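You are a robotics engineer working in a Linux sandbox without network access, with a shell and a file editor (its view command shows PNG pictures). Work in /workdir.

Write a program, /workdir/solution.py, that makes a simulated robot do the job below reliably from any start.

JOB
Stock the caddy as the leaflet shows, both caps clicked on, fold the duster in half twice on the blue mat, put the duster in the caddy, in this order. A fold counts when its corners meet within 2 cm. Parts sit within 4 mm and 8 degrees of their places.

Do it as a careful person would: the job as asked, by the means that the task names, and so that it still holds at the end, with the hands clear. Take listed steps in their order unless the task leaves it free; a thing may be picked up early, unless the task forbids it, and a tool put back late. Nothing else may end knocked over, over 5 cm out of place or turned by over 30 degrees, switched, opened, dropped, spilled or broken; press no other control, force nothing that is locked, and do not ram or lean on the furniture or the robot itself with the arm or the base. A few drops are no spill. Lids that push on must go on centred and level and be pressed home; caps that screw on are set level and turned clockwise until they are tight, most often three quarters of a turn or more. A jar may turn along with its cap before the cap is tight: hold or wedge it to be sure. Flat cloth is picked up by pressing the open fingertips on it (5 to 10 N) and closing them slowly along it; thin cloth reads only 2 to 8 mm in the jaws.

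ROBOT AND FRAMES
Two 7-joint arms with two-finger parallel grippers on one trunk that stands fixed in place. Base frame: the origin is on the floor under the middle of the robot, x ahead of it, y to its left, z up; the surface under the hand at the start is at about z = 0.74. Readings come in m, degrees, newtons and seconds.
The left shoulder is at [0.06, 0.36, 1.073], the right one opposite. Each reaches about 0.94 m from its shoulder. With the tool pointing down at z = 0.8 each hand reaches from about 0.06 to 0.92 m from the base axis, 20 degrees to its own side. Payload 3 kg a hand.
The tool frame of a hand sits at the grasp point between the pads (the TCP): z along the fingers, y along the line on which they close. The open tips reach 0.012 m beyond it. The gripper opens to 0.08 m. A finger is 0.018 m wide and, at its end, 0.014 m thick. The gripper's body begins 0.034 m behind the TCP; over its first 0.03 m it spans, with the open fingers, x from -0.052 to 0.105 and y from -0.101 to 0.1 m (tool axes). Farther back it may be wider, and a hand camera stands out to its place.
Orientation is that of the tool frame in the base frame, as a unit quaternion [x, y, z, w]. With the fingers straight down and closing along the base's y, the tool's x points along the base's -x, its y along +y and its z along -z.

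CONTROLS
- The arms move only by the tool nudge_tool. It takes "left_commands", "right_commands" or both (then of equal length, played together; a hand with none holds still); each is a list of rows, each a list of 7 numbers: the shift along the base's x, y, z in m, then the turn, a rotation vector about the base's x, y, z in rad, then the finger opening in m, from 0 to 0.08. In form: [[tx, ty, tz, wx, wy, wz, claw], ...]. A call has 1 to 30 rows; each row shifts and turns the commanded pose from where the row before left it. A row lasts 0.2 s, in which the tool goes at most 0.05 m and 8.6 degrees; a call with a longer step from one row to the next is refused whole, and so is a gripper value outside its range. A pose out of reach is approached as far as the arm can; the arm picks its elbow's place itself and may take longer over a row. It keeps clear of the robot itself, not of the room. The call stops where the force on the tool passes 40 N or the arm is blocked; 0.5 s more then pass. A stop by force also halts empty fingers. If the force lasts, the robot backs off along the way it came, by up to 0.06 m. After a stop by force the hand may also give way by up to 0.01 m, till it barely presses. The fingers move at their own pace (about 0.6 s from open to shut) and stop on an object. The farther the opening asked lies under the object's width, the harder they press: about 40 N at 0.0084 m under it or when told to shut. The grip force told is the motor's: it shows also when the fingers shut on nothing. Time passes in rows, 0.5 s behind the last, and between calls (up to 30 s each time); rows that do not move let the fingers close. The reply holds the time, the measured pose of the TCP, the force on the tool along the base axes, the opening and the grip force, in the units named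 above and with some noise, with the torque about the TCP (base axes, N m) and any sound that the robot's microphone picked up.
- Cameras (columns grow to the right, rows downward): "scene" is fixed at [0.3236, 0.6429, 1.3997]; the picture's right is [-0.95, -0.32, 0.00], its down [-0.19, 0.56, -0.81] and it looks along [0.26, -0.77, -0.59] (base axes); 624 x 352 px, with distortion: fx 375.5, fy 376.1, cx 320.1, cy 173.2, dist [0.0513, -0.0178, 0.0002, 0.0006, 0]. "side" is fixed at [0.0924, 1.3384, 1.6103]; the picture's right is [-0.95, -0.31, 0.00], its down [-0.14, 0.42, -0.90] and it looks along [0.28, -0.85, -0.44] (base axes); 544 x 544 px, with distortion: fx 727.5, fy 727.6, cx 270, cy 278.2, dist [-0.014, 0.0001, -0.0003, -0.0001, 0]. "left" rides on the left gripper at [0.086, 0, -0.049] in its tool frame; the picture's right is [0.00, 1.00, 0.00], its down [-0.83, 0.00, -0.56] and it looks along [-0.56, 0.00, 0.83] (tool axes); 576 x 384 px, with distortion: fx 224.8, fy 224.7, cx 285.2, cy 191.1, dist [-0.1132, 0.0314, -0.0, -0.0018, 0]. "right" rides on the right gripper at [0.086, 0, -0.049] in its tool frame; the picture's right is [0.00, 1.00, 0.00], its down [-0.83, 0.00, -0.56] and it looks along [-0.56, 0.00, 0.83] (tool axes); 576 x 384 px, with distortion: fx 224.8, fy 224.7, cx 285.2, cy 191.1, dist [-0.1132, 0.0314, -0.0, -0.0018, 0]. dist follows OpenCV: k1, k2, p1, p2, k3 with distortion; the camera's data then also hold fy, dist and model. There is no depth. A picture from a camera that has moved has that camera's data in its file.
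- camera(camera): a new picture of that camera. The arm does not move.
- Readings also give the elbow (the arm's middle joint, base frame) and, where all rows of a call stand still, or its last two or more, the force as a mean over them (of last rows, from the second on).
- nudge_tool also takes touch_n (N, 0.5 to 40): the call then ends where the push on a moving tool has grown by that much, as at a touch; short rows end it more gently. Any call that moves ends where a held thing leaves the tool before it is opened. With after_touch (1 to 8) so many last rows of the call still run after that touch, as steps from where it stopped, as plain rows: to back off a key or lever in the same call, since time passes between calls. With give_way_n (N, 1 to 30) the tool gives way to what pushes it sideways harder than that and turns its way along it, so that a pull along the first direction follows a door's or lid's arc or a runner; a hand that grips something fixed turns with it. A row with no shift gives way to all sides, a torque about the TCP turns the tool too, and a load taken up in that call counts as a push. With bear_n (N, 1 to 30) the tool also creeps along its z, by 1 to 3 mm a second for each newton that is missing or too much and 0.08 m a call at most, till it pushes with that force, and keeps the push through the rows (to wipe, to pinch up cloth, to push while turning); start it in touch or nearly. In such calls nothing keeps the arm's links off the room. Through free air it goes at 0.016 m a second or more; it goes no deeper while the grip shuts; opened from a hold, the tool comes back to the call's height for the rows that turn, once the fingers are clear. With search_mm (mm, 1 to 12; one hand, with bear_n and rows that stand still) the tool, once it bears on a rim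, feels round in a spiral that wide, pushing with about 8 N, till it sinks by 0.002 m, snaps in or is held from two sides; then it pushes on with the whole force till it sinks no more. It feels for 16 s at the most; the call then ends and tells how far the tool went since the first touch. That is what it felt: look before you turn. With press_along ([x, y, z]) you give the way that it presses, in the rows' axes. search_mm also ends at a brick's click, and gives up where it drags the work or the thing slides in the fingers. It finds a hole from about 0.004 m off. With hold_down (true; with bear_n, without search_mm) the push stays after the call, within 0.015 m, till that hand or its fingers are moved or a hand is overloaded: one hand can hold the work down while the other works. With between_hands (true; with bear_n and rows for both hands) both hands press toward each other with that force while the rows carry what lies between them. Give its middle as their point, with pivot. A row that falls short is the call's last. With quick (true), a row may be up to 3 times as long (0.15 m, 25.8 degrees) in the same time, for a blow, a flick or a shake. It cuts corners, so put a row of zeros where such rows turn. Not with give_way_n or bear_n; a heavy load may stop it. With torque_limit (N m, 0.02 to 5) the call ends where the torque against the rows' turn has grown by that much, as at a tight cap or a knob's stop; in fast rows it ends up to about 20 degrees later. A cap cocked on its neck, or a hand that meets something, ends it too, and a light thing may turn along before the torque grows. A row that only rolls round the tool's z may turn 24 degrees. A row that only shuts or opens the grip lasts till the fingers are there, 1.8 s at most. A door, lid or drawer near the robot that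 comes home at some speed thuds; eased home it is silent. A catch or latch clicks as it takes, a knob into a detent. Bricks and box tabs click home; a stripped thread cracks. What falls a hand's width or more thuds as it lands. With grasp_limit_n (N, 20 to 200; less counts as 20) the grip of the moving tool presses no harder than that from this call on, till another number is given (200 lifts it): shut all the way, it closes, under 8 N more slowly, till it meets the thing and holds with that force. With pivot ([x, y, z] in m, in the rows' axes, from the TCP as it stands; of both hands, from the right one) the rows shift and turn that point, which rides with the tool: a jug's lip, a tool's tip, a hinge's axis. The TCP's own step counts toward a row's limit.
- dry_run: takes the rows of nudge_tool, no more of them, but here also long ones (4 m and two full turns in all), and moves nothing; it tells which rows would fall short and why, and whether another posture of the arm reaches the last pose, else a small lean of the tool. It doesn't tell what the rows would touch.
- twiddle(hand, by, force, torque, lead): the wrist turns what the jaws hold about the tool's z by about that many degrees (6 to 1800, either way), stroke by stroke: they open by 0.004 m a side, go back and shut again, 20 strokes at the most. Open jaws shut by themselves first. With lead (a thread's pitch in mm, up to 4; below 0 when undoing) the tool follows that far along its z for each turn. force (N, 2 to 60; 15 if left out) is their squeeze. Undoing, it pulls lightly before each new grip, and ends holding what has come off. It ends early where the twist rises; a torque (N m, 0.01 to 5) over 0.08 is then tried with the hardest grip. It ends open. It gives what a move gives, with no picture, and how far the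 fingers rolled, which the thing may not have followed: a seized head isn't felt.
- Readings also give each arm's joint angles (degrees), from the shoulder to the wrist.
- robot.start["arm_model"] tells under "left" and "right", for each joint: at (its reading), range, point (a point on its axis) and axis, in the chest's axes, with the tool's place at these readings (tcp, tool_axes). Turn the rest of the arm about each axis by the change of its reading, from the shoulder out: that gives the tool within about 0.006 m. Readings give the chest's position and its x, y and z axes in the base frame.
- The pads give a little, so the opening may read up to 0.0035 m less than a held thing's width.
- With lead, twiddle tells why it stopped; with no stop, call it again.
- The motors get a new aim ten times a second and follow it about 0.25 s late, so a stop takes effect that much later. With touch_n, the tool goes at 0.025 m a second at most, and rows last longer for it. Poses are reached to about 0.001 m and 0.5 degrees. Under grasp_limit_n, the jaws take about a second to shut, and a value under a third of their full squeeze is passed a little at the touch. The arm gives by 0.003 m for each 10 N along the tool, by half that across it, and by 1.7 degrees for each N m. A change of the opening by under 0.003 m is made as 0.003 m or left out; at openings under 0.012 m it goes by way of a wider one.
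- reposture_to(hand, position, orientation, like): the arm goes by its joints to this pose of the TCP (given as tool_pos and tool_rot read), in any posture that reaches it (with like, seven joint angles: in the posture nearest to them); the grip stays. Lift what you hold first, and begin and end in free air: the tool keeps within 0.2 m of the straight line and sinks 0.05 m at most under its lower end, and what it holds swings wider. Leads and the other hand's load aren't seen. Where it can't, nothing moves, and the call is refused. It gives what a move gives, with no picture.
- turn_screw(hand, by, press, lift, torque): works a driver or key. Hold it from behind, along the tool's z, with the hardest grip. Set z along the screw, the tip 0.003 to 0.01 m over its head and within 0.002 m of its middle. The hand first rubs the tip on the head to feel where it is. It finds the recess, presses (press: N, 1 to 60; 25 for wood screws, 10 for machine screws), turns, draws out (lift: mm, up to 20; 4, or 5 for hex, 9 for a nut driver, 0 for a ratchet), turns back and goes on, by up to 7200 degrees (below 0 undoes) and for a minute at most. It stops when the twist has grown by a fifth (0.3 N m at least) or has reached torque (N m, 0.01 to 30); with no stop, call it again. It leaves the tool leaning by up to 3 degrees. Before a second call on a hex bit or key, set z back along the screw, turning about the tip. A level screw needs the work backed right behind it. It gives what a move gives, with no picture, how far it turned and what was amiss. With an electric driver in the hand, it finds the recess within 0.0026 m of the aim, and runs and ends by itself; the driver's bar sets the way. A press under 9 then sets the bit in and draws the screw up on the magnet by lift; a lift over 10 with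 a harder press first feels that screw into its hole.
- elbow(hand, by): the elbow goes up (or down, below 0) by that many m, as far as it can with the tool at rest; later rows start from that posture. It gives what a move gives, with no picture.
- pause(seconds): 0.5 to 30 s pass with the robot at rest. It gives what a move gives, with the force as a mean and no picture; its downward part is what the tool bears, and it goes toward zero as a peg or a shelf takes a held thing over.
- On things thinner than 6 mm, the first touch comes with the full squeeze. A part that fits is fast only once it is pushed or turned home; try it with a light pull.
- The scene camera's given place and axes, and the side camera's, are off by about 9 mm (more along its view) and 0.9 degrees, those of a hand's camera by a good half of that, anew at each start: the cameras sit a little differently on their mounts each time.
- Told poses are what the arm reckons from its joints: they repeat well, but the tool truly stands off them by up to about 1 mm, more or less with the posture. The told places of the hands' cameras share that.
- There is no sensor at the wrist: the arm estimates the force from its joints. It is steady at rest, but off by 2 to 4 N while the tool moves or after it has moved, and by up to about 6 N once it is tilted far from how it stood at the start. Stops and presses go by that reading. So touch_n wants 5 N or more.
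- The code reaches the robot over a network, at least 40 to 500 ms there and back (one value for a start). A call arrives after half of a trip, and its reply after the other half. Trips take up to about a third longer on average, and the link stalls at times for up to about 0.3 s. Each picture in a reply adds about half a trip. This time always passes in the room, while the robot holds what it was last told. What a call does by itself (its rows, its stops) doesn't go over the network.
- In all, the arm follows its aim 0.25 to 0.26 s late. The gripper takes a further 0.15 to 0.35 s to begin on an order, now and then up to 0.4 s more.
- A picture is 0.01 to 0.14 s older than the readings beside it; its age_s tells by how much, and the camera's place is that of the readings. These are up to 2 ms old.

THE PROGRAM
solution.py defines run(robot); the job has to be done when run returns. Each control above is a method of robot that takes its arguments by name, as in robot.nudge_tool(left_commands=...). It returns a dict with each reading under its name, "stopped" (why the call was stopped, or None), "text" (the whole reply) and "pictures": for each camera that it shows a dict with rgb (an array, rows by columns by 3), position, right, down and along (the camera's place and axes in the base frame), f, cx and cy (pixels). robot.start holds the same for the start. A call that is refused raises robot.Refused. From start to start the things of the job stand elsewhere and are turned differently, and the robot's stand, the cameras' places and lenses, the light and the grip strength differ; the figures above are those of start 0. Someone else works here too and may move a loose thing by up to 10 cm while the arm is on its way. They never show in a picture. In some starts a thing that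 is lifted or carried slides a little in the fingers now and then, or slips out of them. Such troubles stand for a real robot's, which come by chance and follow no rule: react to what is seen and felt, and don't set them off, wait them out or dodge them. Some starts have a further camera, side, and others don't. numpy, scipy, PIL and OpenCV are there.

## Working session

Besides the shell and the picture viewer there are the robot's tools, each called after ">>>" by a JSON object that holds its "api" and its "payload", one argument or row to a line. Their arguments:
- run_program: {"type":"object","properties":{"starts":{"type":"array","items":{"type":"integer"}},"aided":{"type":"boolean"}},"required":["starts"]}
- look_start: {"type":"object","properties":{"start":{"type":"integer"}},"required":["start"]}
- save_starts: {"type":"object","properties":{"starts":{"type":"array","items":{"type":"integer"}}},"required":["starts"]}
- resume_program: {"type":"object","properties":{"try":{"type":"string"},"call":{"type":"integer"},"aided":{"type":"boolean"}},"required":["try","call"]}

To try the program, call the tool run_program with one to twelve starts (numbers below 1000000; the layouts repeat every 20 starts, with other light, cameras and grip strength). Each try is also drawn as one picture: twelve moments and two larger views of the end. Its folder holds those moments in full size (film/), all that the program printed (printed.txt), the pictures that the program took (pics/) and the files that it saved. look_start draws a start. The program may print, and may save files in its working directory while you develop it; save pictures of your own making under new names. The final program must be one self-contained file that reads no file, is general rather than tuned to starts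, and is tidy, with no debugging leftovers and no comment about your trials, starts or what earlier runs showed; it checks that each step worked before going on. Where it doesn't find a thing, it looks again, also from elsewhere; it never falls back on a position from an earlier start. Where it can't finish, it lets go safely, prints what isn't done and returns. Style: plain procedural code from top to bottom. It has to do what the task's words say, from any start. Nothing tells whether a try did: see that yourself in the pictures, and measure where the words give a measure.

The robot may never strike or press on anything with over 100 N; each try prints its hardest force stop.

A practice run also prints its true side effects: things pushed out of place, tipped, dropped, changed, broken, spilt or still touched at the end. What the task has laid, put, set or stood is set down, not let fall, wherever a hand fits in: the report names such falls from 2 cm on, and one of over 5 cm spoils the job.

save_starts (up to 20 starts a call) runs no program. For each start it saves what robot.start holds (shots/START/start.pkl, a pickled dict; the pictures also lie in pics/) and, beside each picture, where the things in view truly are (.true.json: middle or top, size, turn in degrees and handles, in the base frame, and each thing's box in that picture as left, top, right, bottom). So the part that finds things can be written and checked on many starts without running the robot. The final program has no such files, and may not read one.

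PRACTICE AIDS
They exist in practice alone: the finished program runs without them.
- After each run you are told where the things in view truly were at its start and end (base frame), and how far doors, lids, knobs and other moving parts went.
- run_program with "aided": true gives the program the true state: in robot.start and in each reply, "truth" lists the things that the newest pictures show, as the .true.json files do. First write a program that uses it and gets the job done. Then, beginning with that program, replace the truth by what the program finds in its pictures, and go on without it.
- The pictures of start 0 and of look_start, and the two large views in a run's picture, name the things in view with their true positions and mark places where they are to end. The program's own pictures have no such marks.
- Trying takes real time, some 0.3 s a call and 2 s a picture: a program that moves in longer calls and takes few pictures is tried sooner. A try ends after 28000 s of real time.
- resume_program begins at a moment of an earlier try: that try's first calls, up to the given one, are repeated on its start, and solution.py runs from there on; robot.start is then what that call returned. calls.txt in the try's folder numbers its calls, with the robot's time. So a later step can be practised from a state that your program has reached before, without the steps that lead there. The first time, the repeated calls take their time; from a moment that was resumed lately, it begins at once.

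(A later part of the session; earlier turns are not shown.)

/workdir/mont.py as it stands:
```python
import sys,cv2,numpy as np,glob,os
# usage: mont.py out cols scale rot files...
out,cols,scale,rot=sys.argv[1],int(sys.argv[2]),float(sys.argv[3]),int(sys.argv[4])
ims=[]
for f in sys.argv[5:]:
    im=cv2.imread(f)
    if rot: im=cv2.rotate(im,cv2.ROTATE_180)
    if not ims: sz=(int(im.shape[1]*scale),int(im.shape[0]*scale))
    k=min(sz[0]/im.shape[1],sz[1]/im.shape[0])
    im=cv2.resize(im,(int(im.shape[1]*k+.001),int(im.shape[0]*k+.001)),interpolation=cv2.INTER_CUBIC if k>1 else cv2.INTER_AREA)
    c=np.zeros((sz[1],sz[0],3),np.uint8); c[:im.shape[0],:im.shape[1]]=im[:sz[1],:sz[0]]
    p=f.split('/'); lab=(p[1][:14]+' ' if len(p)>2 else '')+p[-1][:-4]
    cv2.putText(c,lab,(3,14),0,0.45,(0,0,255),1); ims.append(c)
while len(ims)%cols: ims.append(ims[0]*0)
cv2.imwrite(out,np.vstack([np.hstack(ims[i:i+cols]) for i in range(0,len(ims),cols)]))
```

```bash
cd /workdir && cat src/f_fold.py src/t_common.py src/t_all.py src/t_fold.py src/t_stock.py; cat b.sh l.sh; ls runs | tail -30
```

```text
# ---------------------------------------------------------------- folding the duster and putting it away

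def carry_over(job, goals):
    """Leads the held edge in an arch to the goals; returns whether the hands still hold it."""
    starts = {hand: tool_pos(job, hand)[:2] for hand in goals}
    arch = ((0.25, 0.08), (0.55, 0.108), (0.82, 0.075), (1, 0.033))
    follow(job, {hand: [(at(starts[hand] + k * (goals[hand] - starts[hand]), height), None) for k, height in arch]
                 for hand in goals}, step=0.02)
    return all(holds_cloth(job, hand) for hand in goals)


def fold_once(job, outline):
    """Lays the far corners of the flat duster on the near ones; returns the corners after that, or None."""
    corners = corners_of(outline)
    sides, missing = sides_of(corners), missing_at(outline, corners)
    width, leftward = sides[1::2].mean(), unit(corners[3] - corners[0])
    spots, ends, ways, hems = {}, {}, {}, {}
    for hand, near, far, inward in (("left", 3, 2, -leftward), ("right", 0, 1, leftward)):
        ways[hand] = unit(corners[near] - corners[far])
        spots[hand] = corners[far] + 0.025 * ways[hand] + (0.02 + 0.6 * max(missing[far] - 0.007, 0)) * inward
        ends[hand] = corners[near] + 0.012 * inward
        hems[hand] = max(width - np.linalg.norm(corners[near] - corners[far]) - 0.005, 0)
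    way = bearing(leftward)
    plan = plan_hands(job, spots, {"left": way + 180, "right": way}, PINCH, ANY_TURN)
    done = plan is not None and pinch(job, spots, plan[1])
    if done:
        goals = {}
        for hand, near, far in (("left", 3, 2), ("right", 0, 1)):
            held = tool_pos(job, hand)[:2] - corners[far]
            goals[hand] = (corners[near] + (held @ leftward + 0.004) * leftward
                           - (held @ ways[hand] + 0.029 + hems[hand]) * ways[hand])
        done = carry_over(job, goals)
    let_go(job, HANDS)
    if done:
        for back in (0.035, 0):
            sweep(job, {hand: ends[hand] - back * ways[hand] for hand in HANDS}, ways, {"left": (way - 180, 0), "right": (way, 0)})
    withdraw(job, HANDS)
    job["duster"] = 0.375 * (corners[0] + corners[3]) + 0.125 * (corners[1] + corners[2])
    if not done or not has_size(see_duster(job), width / 2, width, 0.025):
        return None
    smooth_corners(job, corners_of(job["outline"]), (3, 0))
    return corners_of(job["outline"]) if has_size(see_duster(job), width / 2, width, 0.012) else None


def fold_middle(job, outline):
    """Lifts the flat duster by its middle line and lays it down doubled; returns its corners after that, or None."""
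    corners = corners_of(outline)
    right, left = corners[:2].mean(axis=0), corners[2:].mean(axis=0)
    width, way = np.linalg.norm(left - right), bearing(left - right)
    spots = {"left": left - 0.02 * heading(way), "right": right + 0.02 * heading(way)}
    plan = plan_hands(job, spots, {"left": way + 180, "right": way}, PINCH, (0, 15, -15))
    done = plan is not None and pinch(job, spots, plan[1])
    if done:
        front, line = work_front(job), work_line(job)
        paths = {}
        for hand, side in (("left", 1), ("right", -1)):
            angles = plan[1][hand] + (job["mat"][2] + 90 - way, 0, 0)
            paths[hand] = [(at(spots[hand], 0.16), None)] + [
                (at(mat_point(job, front + ahead, line + side * (width / 2 - 0.02)), height), angles)
                for ahead, height in ((-0.02, 0.16), (0.0, 0.135), (0.09, 0.095), (0.16, 0.028))]
        follow(job, {hand: path[:2] for hand, path in paths.items()}, step=0.02, rest=4)
        shot(job, "right")
        follow(job, {hand: path[2:] for hand, path in paths.items()}, step=0.015)
        shot(job, "right")
        job["duster"] = mat_point(job, front + 0.11, line)
    let_go(job, HANDS)
    withdraw(job, HANDS)
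    return corners_of(job["outline"]) if done and has_size(see_duster(job), width / 2, width, 0.012) else None


def has_size(outline, depth, width, leeway):
    """Whether the outline is a rectangle of this size."""
    corners = corners_of(outline)
    return np.abs(sides_of(corners) - (depth, width, depth, width)).max() < leeway and missing_at(outline, corners).max() < leeway + 0.005


def scoop(job, hand, edge, inward, angles, depth=0.045):
    """One finger holds the cloth down while the other pushes all layers of its edge up against it."""
    def pose(opening):
        roll = min(np.degrees(0.0028 / (opening + 0.014)), 5)
        return at(edge + (depth - opening / 2) * inward, -opening / 2 * np.radians(roll)), rolled(angles, inward, roll)

    openings = np.linspace(depth + 0.008, 0.004, 11)
    poses = [pose(opening) for opening in openings]
    if not hover_over(job, {hand: poses[0][0][:2]}, {hand: poses[0][1]}, openings[0]):
        return False
    press_on(job, [hand], 8)
    rows = [[*(after[0] - before[0]), *(facing(*after[1]) * facing(*before[1]).inv()).as_rotvec(), opening]
            for before, after, opening in zip(poses, poses[1:], openings[1:])]
    play(job, {hand: [[0] * 6 + [openings[0]]] * 3 + rows + [[0] * 7]}, bear_n=8, grasp_limit_n=200)
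    lift_to(job, [hand], 0.06, step=0.02, rest=3)
    print("  scooped", jaw_width(job, hand)); shot(job, hand)
    return holds_cloth(job, hand)


def fold_again(job, corners):
    """Lays the right end of the once folded duster on its left end; returns whether it is folded in four."""
    right, left = corners[:2].mean(axis=0), corners[2:].mean(axis=0)
    way, half = unit(left - right), sides_of(corners).sum() / 6
    plan = plan_hands(job, {"right": right + 0.03 * way}, {"right": bearing(way) - 90}, OPEN)
    done = (plan is not None and scoop(job, "right", right, way, plan[1]["right"])
            and carry_over(job, {"right": left - 0.054 * way}))
    shot(job, "right")
    let_go(job, ["right"])
    job["duster"] = left - half / 2 * way
    if not done or not has_size(see_duster(job), half, half, 0.03):
        return False
    corners = corners_of(job["outline"])
    for share in (0.5, 0.09, 0.9):
        smooth(job, corners[3] + share * (corners[2] - corners[3]), way)
    return has_size(see_duster(job), half, half, 0.03)


def plan_entry(job):
    """The way along which the duster is best drawn into the tray, where the hand ends and its angles there."""
    points, tray = obstacles(job), placed([(TRAY_MIDDLE - 0.004, 0, 0)], job["caddy"])[0, :2]
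    plans = []
    for turn, lean, roll in grid((0, 90, 180, 270), (0, -12, -24, -35), (0, 8, -8, 15, -15)):
        off = wrap(job["caddy"][2] + turn - job["mat"][2] + 90)
        if abs(off) < 60:
            way, angles = heading(job["caddy"][2] + turn), np.array([job["mat"][2] + 90 + off, lean, roll])
            end = tray + 0.054 * way - facing(*angles).apply(TIP * UP)[:2]
            room = min(room_around(job, "right", at(end - back * way, height), angles, 0.05, points)
                       for back, height in ((0, 0.028), (0.04, 0.05), (0.08, 0.06), (0.13, 0.06), (0, 0.12)))
            overhang = max(0.08 - on_mat(job, tray - 0.24 * way)[0], 0)
            plans.append((min(room, 0.012) - 0.2 * overhang - 1e-4 * (abs(lean) + abs(roll)), way, end, angles))
    print("  entry", max(plans, key=lambda plan: plan[0]))
    return max(plans, key=lambda plan: plan[0])[1:]


def draw_into_tray(job, outline):
    """Takes the folded duster by its last fold, where all layers are joined, and draws it over the rim into the tray."""
    corners = corners_of(outline)
    yaw = bearing(corners[1] - corners[0]) + 90
    spot = corners[:2].mean(axis=0) + 0.011 * heading(yaw)
    way, end, angles = plan_entry(job)
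    plan = plan_hands(job, {"right": spot}, {"right": yaw}, 0.05, (0, 15, -15))
    if plan is None or not hover_over(job, {"right": spot}, plan[1], 0.05):
        return
    press_on(job, ["right"], 8)
    play(job, {"right": [[0] * 6 + [opening] for opening in np.linspace(0.05, 0, 10)]}, bear_n=8, grasp_limit_n=200)
    lift_to(job, ["right"], 0.05, step=0.01, rest=2)
    print("  took", jaw_width(job, "right"))
    if holds_cloth(job, "right"):
        lead = np.clip((end - spot) @ way - 0.05, 0.09, 0.26)
        path = [(at(end - back * way, height), angles) for back, height in ((lead, 0.06), (0.09, 0.06), (0, 0.035), (0, 0.024))]
        follow(job, {"right": path}, step=0.01)
        job["duster"] = tool_pos(job, "right")[:2] - 0.06 * way
    let_go(job, ["right"], 0.05)

def say(job, tag, hand='right'):
    n=job['now']
    print(tag, n['clock'], n[hand+'_tool_pos'], n[hand+'_wrist_force'], n[hand+'_gripper_width'], n[hand+'_gripper_force'], (n['stopped'] or '')[:20])
def begin(robot):
    return {'robot': robot, 'now': robot.start, 'claw': {h: (0.0 if robot.start[h+'_gripper_force']>3 else min(0.08,robot.start[h+'_gripper_width'])) for h in HANDS}, 'T': {}, 'heard':'',
      'balance':{}, 'mount':{h:np.zeros(6) for h in HANDS}, 'parts':{}, 'stocked':[], 'bumps':[], 'misses':[], 'heap':np.zeros((0,3))}
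_play = play
def play(job, rows, **o):
    s = _play(job, rows, **o)
    if s and 'as much as was asked' not in s: print('STOP', job['now']['clock'], s)
    x={k:v for k,v in job['now'].items() if not k.startswith(('left_','right_','chest','text','clock','stopped','pict','truth','arm_m','head','stops so')) and 'joints allow' not in k}
    if x: print('NOTE', job['now']['clock'], x)
    return s
def dump(job):
    print('STATE', repr({k:(job[k].round(5).tolist()) for k in ('mat','leaflet','caddy')}|{'mount':job['mount']['right'].round(4).tolist()}))
ROUNDS=12
def snap(job,cam):
    r=job['robot'].camera(camera=cam)
    for t in r.get('truth',[]):
        if t['name']=='duster': job['T']=t
    return r
_look=look
def look(job,hand):
    real=job['robot']
    class Spy:
        def camera(self,camera):
            r=real.camera(camera=camera); job['rgb']=r['pictures'][camera]['rgb']
            for t in r.get('truth',[]):
                if t['name']=='duster': job['T']=t
            return r
    job['robot']=Spy()
    try: return _look(job,hand)
    finally: job['robot']=real
def report(job,outline):
    job['n']=job.get('n',0)+1
    Q=corners_of(outline); C=np.array(job['T'].get('own_corners',np.zeros((4,3))))[:,:2]
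    gaps=[int(1000*np.linalg.norm(C[i]-C[k])) for i in range(4) for k in range(i) if np.linalg.norm(C[i]-C[k])<.1]
    print('SEE',job['n'],job['now']['clock'],job['T'].get('lies_open'),job['T'].get('top_z'),cs(job),'Q',str((Q*1000).round().astype(int).tolist()).replace(',',''),(sides_of(Q)*1000).round(),gaps)
    draw(job,outline,{},{})
def draw(job,outline,spots,angles):
    if spots: print(' grip',{h:(spots[h].round(3).tolist(),np.round(angles[h]).tolist()) for h in spots})
    c=(outline.min(0)+outline.max(0))/2; t=np.arange(-0.2,0.2,0.00125)[:320]
    X=np.stack(np.broadcast_arrays(c[0]-t[:,None],c[1]-t[None,:],TABLE+0.002),-1)
    im=cv2.remap(job['rgb'][:,:,::-1].copy(),project(job['view'],X).astype(np.float32),None,cv2.INTER_CUBIC)
    px=lambda p:(int(round((c[1]-p[1]+.2)*800)),int(round((c[0]-p[0]+.2)*800)))
    for p in outline[::3]: cv2.circle(im,px(p),0,(255,255,255),-1)
    for i,p in enumerate(job['T'].get('own_corners',[])): cv2.circle(im,px(p),2,(0,0,255),-1); cv2.putText(im,str(i),px(p),0,.4,(0,0,255))
    for h,p in spots.items():
        d=heading(angles[h][0]+90)*0.015; cv2.line(im,px(p-d),px(p+d),(255,0,0) if h=='left' else (0,160,0),2)
    cv2.imwrite(f"see{job['n']:02d}.png",im)
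    np.savez(f"see{job['n']:02d}.npz",outline=outline,corners=np.array(job['T'].get('own_corners',[])))
def restore(job,st):
    for k in ('mat','leaflet','caddy'): job[k]=np.array(st[k])
    job['mount']['right']=np.array(st['mount']); job['stocked']=list(PARTS); job['parts']={n:(seat_of(job,n),UP) for n in PARTS}
    job['duster']=mat_point(job,0.16,0.5)

ST0={'mat':[0.40096,-0.51544,0.24],'leaflet':[0.85336,-0.1006,3.24],'caddy':[0.66621,-0.38576,-0.154],'mount':[0.5074,-0.5396,-6.2138,0.3376,0.5252,-0.4082]}
def corners(job): return np.array(job['T']['own_corners'])[:,:2]
def cs(job): return ' '.join('(%d %d %d)'%tuple(np.round((np.array(c)-(0,0,TABLE))*1000)) for c in job['T'].get('own_corners',[]))
def shot(job,*hands):
    for h in hands: snap(job,h); job['k']=job.get('k',0)+1
    print('  C',job['now']['clock'],cs(job),[((tool_pos(job,h)-(0,0,TABLE))*1000).round().astype(int).tolist() for h in hands if h in HANDS])
ST65={'mat': [0.4012, -0.566, 0.2], 'leaflet': [0.77987, -0.16947, 0.8], 'caddy': [0.6852, -0.46599, 0.6997], 'mount': [-2.5823, 1.8713, 1.4882, 0.5059, -0.0078, -0.2412]}
ST30={'mat': [0.4488, -0.5168, -0.13333], 'leaflet': [0.86785, -0.08232, 0.13333], 'caddy': [0.61677, -0.43639, -97.46314], 'mount': [2.3467, 0.7201, 8.7258, 0.2787, -0.5084, -0.4847]}
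ST31={'mat': [0.1984, -0.5168, -0.06667], 'leaflet': [0.65084, -0.12531, 0.73333], 'caddy': [0.46602, -0.38559, 0.04623], 'mount': [-2.3548, 5.9405, -3.1353, 0.3147, -0.094, -0.0953]}
ST58={'mat': [0.349, -0.5666, -0.2], 'leaflet': [0.79432, -0.18014, 0.0], 'caddy': [0.50188, -0.48377, -92.15363], 'mount': [-0.9503, -2.4721, 5.1102, -0.4904, 0.2965, -0.0078]}
def cloth(job,tries=1):
    for _ in range(tries):
        corners=fold_once(job,spread_duster(job)); print('FOLD1',corners is not None)
        if corners is not None and fold_again(job,corners):
            print('FOLD2'); draw_into_tray(job,job['outline'])
            v=look_from(job,job['duster']+(-0.02,0.06),0.2,-30); job['view']=v; report(job,duster_outline(job,v,0.008)); print('END'); return

def run(robot):
    job = begin(robot)
    try:
        survey(job)
        for name in PARTS:
            stock_part(job, name)
        dump(job); print('STOCKED', job['now']['clock'])
        cloth(job)
    except RuntimeError as e: print('FAILED', e)
    print(' '*2500)

def run(robot):
    job = begin(robot); restore(job,ST65)
    job['duster']=np.array([0.563,-0.069])
    try:
        print(fold_middle(job,see_duster(job)) is not None)
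        print(fold_again(job,corners_of(job['outline'])))
    except RuntimeError as e: print('FAILED',e)
    print(' '*2500)

def run(robot):
    job = begin(robot)
    try:
        survey(job)
        for name in PARTS:
            stock_part(job, name)
    except RuntimeError as e: print('FAILED', e)
    dump(job)
    print(' '*2500)
cd /workdir; cat src/[a-s]_*.py src/t_common.py src/t_$1.py > solution.py; python -m py_compile solution.py
cd /workdir; d=$(ls -d runs/* | tail -1); cut -c1-300 $d/printed.txt | grep -v '^ *$'; tail -1 $d/calls.txt; python cm.py $d "$@"
013_start31
014_start0
015_start0
016_start0
017_start0
018_start0
019_start0
020_start27
020_start30
020_start31
020_start42
020_start58
020_start65
021_start65
022_start65
023_start65
024_start65
025_start65
026_start65
027_start65
028_start65
029_start27
029_start31
029_start42
029_start46
029_start48
029_start50
029_start55
029_start58
030_start65
```

```bash
cd /workdir && grep -v '^ *$' runs/029_start42/printed.txt | cut -c1-220 | head -60; ls runs/029_start42 runs/029_start42/pics | head -80; cat pm.py cm.py
```

```text
calib [  0.725  -0.428 -40.342   7.042   7.818   6.132   0.221   0.065   0.444] 1.0
screen spray [ 0.6451 -0.1129  0.74  ] 0.51
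spray cap [ 0.5645 -0.125   0.74  ] 0.45
swab tube [ 0.8585 -0.4424  0.74  ] 0.77
tube cap [ 0.6821 -0.1653  0.74  ] 0.52
dusting brush [ 0.79   -0.1498  0.74  ] 0.83
key cleaner [ 0.8356 -0.2684  0.74  ] 0.86
hover screen spray [83.  0.] [ 0.6452 -0.1133  0.74  ] 0.79
  grip [ 0.645  -0.1123  0.8047] 0.031
  held 0.61 0.61 [-0.8  0.2 -1.4] [ 0.5  0.  -0. ]
  moved? tube cap [ 0.682  -0.1646  0.74  ] 0.12
  over 74.0 [  0.725   -0.428  -40.4127]
  touch 0.0015  [0.4 1.  1.5]
  seated screen spray [0.3 0.4 0. ] 0.92
hover spray cap [70.  0.] [ 0.5644 -0.1246  0.74  ] 0.8
  grip [ 0.5648 -0.1234  0.7568] 0.0
  moved? spray cap [ 0.5657 -0.1953  0.74  ] 0.99
hover spray cap [70.  0.] [ 0.5657 -0.1953  0.74  ] 0.99
hover spray cap [93.  0.] [ 0.5655 -0.1954  0.74  ] 0.82
  grip [ 0.5653 -0.1944  0.7579] 0.0241
  held 1.0 1.0 [-1.  -0.2 -1.6] [-0.4  0.   0. ]
  moved? tube cap [ 0.6819 -0.1651  0.74  ] 0.13
  over 74.0 [  0.7252  -0.4285 -40.4464]
  touch 0.0021  [0.  1.5 2.1]
NOTE 91.7 {'heard': 'snap'}
  pressed 0.0009 snap
  moved? key cleaner [ 0.8608 -0.1484  0.74  ] 0.39
  seated spray cap [ 1.4 -1.2  0. ] 0.23
  search spray cap [ 0.7042 -0.3165  0.74  ] 0.75
  search spray cap [ 0.7011 -0.311   0.74  ] 0.72
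hover spray cap [-18.   0.] [ 0.7019 -0.3144  0.74  ] 0.55
STOP 109.0 stopped in row 8 (right hand): the force on the tool passed its limit at 43 N (the readings are from after the stop); the commanded pose is now the measured one
hover spray cap [27. 20.] [ 0.6998 -0.3123  0.74  ] 0.48
STOP 116.0 stopped in row 8 (right hand): the force on the tool passed its limit at 52 N (the readings are from after the stop); the commanded pose is now the measured one
hover spray cap [79.  0.] [ 0.6972 -0.3088  0.74  ] 0.32
  search spray cap [ 0.7036 -0.3165  0.74  ] 0.78
  search spray cap [ 0.7033 -0.3168  0.74  ] 0.75
hover spray cap [-49.   0.] [ 0.7017 -0.3141  0.74  ] 0.64
STOP 135.2 stopped in row 8 (right hand): the force on the tool passed its limit at 40 N (the readings are from after the stop); the commanded pose is now the measured one
hover spray cap [ 64. -15.] [ 0.7022 -0.3073  0.74  ] 0.58
hover spray cap [ 65. -15.] [ 0.7054 -0.3082  0.74  ] 0.49
STOP 146.5 stopped in row 10 (right hand): the force on the tool passed its limit at 42 N (the readings are from after the stop); the commanded pose is now the measured one
FAILED the spray cap is not in its place
runs/029_start42:
calls.txt
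film
film.png
pics
printed.txt
solution.py

runs/029_start42/pics:
000_left.json
000_left.png
000_right.json
000_right.png
000_scene.json
000_scene.png
000_side.json
000_side.png
003_left.json
003_left.png
004_right.json
004_right.png
008_right.json
008_right.png
010_right.json
010_right.png
013_right.json
013_right.png
015_right.json
015_right.png
018_right.json
018_right.png
020_right.json
020_right.png
024_right.json
024_right.png
027_right.json
027_right.png
033_right.json
033_right.png
040_right.json
040_right.png
042_right.json
042_right.png
049_right.json
049_right.png
051_right.json
051_right.png
058_right.json
058_right.png
065_right.json
065_right.png
068_right.json
068_right.png
070_right.json
070_right.png
073_right.json
073_right.png
077_right.json
077_right.png
082_right.json
082_right.png
084_right.json
084_right.png
087_right.json
087_right.png
089_right.json
089_right.png
093_right.json
093_right.png
096_right.json
096_right.png
# usage: pm.py rundir t0 t1 [cols scale]  -> montage of program pictures in that time span
import sys,glob,os,subprocess
d,t0,t1=sys.argv[1],float(sys.argv[2]),float(sys.argv[3])
ts=[float(l.split()[1]) for l in open(d+'/calls.txt') if l.split()[-1]=='camera']
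fs=sorted(f for f in glob.glob(d+'/pics/*.png') if not os.path.basename(f).startswith('000'))
ts=ts[len(ts)-len(fs):]
sel=[(t,f) for t,f in zip(ts,fs) if t0<=t<=t1]
print([(t,os.path.basename(f)[:5]) for t,f in sel])
subprocess.run(['python','mont.py','v/a.png',*(sys.argv[4:6] or ['2','1']),'1']+[f for t,f in sel])
# cm.py rundir [first last] : crops of hand pics (around the fingertips) + scene crops + see pics -> v/a.png
import sys,glob,cv2,numpy as np,os
d=sys.argv[1]; ims=[]
fs=sorted(f for f in glob.glob(d+'/pics/*.png') if not os.path.basename(f).startswith('000'))
nc=sum(l.split()[-1]=='camera' for l in open(d+'/calls.txt')); pick=[int(a) for a in sys.argv[2:]]
for i,f in enumerate(fs):
    if pick and i not in pick: continue
    import json; J=json.load(open(f[:-4]+'.json'))
    if not pick and J['along'][2]<-0.97 and J['position'][2]>0.95: continue
    im=cv2.imread(f)
    if 'scene' in f: im=im[:,100:540]
    elif 'side' not in f: im=cv2.rotate(im,cv2.ROTATE_180)[0:240,140:440]
    im=cv2.resize(np.clip(im*1.35,0,255).astype(np.uint8),(320,256),interpolation=cv2.INTER_CUBIC); cv2.putText(im,os.path.basename(f)[:9],(2,12),0,.45,(0,0,255)); ims.append(im)
for f in sorted(glob.glob(d+'/see*.png'))[1:]: ims.append(cv2.imread(f)[32:288])
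while len(ims)%5: ims.append(ims[0]*0)
cv2.imwrite('v/a.png',np.vstack([np.hstack(ims[i:i+5]) for i in range(0,len(ims),5)]))
```

```bash
cd /workdir && sed -n 55,70p runs/029_start42/calls.txt; python mont.py v/a.png 2 1.3 1 runs/029_start42/pics/{033,040,058,065}_right.png
```

```text
55 102.5 s nudge_tool
56 102.6 s camera
57 106.0 s nudge_tool
58 106.1 s camera
59 109.0 s nudge_tool
60 112.8 s nudge_tool
61 112.9 s camera
62 116.0 s nudge_tool
63 119.9 s nudge_tool
64 121.0 s reposture_to
65 121.2 s camera
66 125.3 s nudge_tool
67 125.5 s camera
68 128.4 s nudge_tool
69 128.5 s camera
70 132.5 s nudge_tool
```

View /workdir/v/a.png

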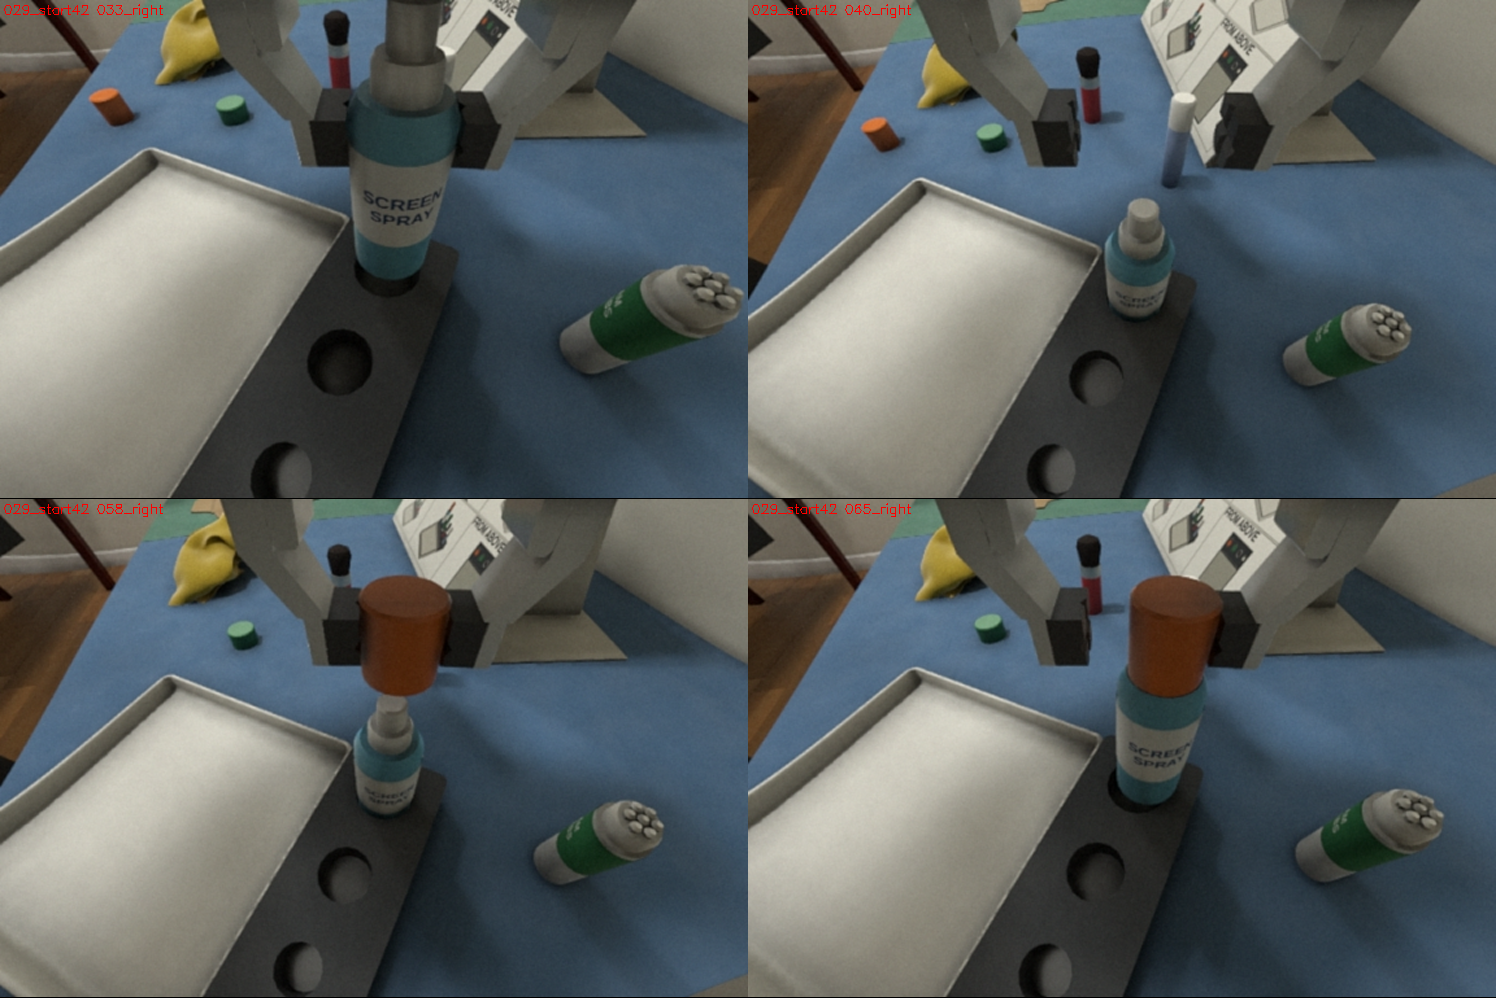

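```bash
cd /workdir && grep -c "pressed" runs/*/printed.txt | grep -v ':0'; grep -h -B2 "pressed" runs/*/printed.txt | cut -c1-120 | head -40; grep -v '^ *$' runs/030_start65/printed.txt | cut -c1-260; python cm.py runs/030_start65
```

```text
runs/008_start0/printed.txt:1
runs/009_start10/printed.txt:2
runs/009_start2/printed.txt:2
runs/012_start113/printed.txt:1
runs/012_start129/printed.txt:2
runs/012_start22/printed.txt:2
runs/012_start58/printed.txt:3
runs/012_start94/printed.txt:2
runs/020_start27/printed.txt:4
runs/020_start30/printed.txt:2
runs/020_start58/printed.txt:2
runs/020_start65/printed.txt:2
runs/029_start27/printed.txt:2
runs/029_start31/printed.txt:1
runs/029_start42/printed.txt:1
runs/029_start46/printed.txt:2
runs/029_start48/printed.txt:2
runs/029_start50/printed.txt:2
runs/029_start55/printed.txt:2
runs/029_start58/printed.txt:2
  touch 0.0012  [0.8 1.2 1.2]
NOTE 125.6 {'heard': 'snap'}
  pressed -0.0006 snap
--
  touch 0.0015  [0.7 0.1 1.5]
NOTE 67.5 {'heard': 'snap'}
  pressed 0.0002 snap
--
  touch 0.0014  [0.3 0.2 1.4]
NOTE 116.5 {'heard': 'snap'}
  pressed -0.0002 snap
--
  touch 0.0013  [1.5 1.  1.3]
NOTE 71.8 {'heard': 'snap'}
  pressed -0.0 snap
--
  touch 0.0007  [1.2 1.3 0.7]
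NOTE 115.6 {'heard': 'snap'}
  pressed -0.0009 snap
--
  touch 0.0013  [0.2 0.1 1.3]
NOTE 130.6 {'heard': 'snap'}
  pressed -0.0002 snap
--
  touch 0.0022  [0.2 0.  2.2]
NOTE 65.3 {'heard': 'snap'}
  pressed 0.0004 snap
--
  touch 0.002  [0.9 1.  2. ]
NOTE 105.4 {'heard': 'snap'}
  pressed -0.0002 snap
--
  touch 0.0015  [0.  0.2 1.5]
NOTE 70.0 {'heard': 'snap'}
  pressed 0.0001 snap
--
  touch 0.0019  [ 0.2 -0.1  1.9]
NOTE 122.1 {'heard': 'snap'}
  pressed 0.0004 snap
--
SEE 1 575.4 0.97 0.756 (708 68 1) (707 -204 1) (449 -212 5) (442 57 5) Q [[442 -207] [710 -206] [706 69] [434 62]] [268. 275. 272. 269.] []
STOP 598.1 stopped in row 3 (right hand): the held thing left the tool; the commanded pose is now the measured one
  pinched 598.1 [0.0024, 0.0]
  pinched 608.9 [0.0024, 0.0019]
  C 613.8 (402 100 25) (415 -164 26) (412 -174 31) (406 98 31) [[415, -144, 161]]
  C 618.6 (481 107 2) (483 -168 10) (474 -171 5) (478 99 9) [[594, -144, 29]]
SEE 2 633.6 0.5 0.758 (484 106 2) (483 -170 8) (475 -174 4) (480 97 10) Q [[468 -175] [601 -173] [612 102] [475 104]] [133. 275. 137. 280.] [8, 9]
True
  scooped 0.0029
  C 659.7 (482 99 3) (513 -157 52) (503 -159 70) (479 91 10) [[536, -131, 56]]
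  C 663.7 (482 99 3) (534 23 25) (510 48 69) (479 91 10) [[542, 49, 33]]
SEE 3 677.4 0.26 0.772 (482 99 1) (494 82 24) (490 99 26) (480 91 9) Q [[467 -37] [608 -43] [610 93] [480 103]] [140. 135. 131. 140.] [20, 8, 17, 8, 16, 12]
SEE 4 732.9 0.27 0.759 (484 105 2) (484 95 17) (486 109 15) (478 100 7) Q [[470 -32] [608 -37] [615 98] [479 110]] [138. 136. 137. 141.] [9, 4, 14, 7, 7, 12]
True
```

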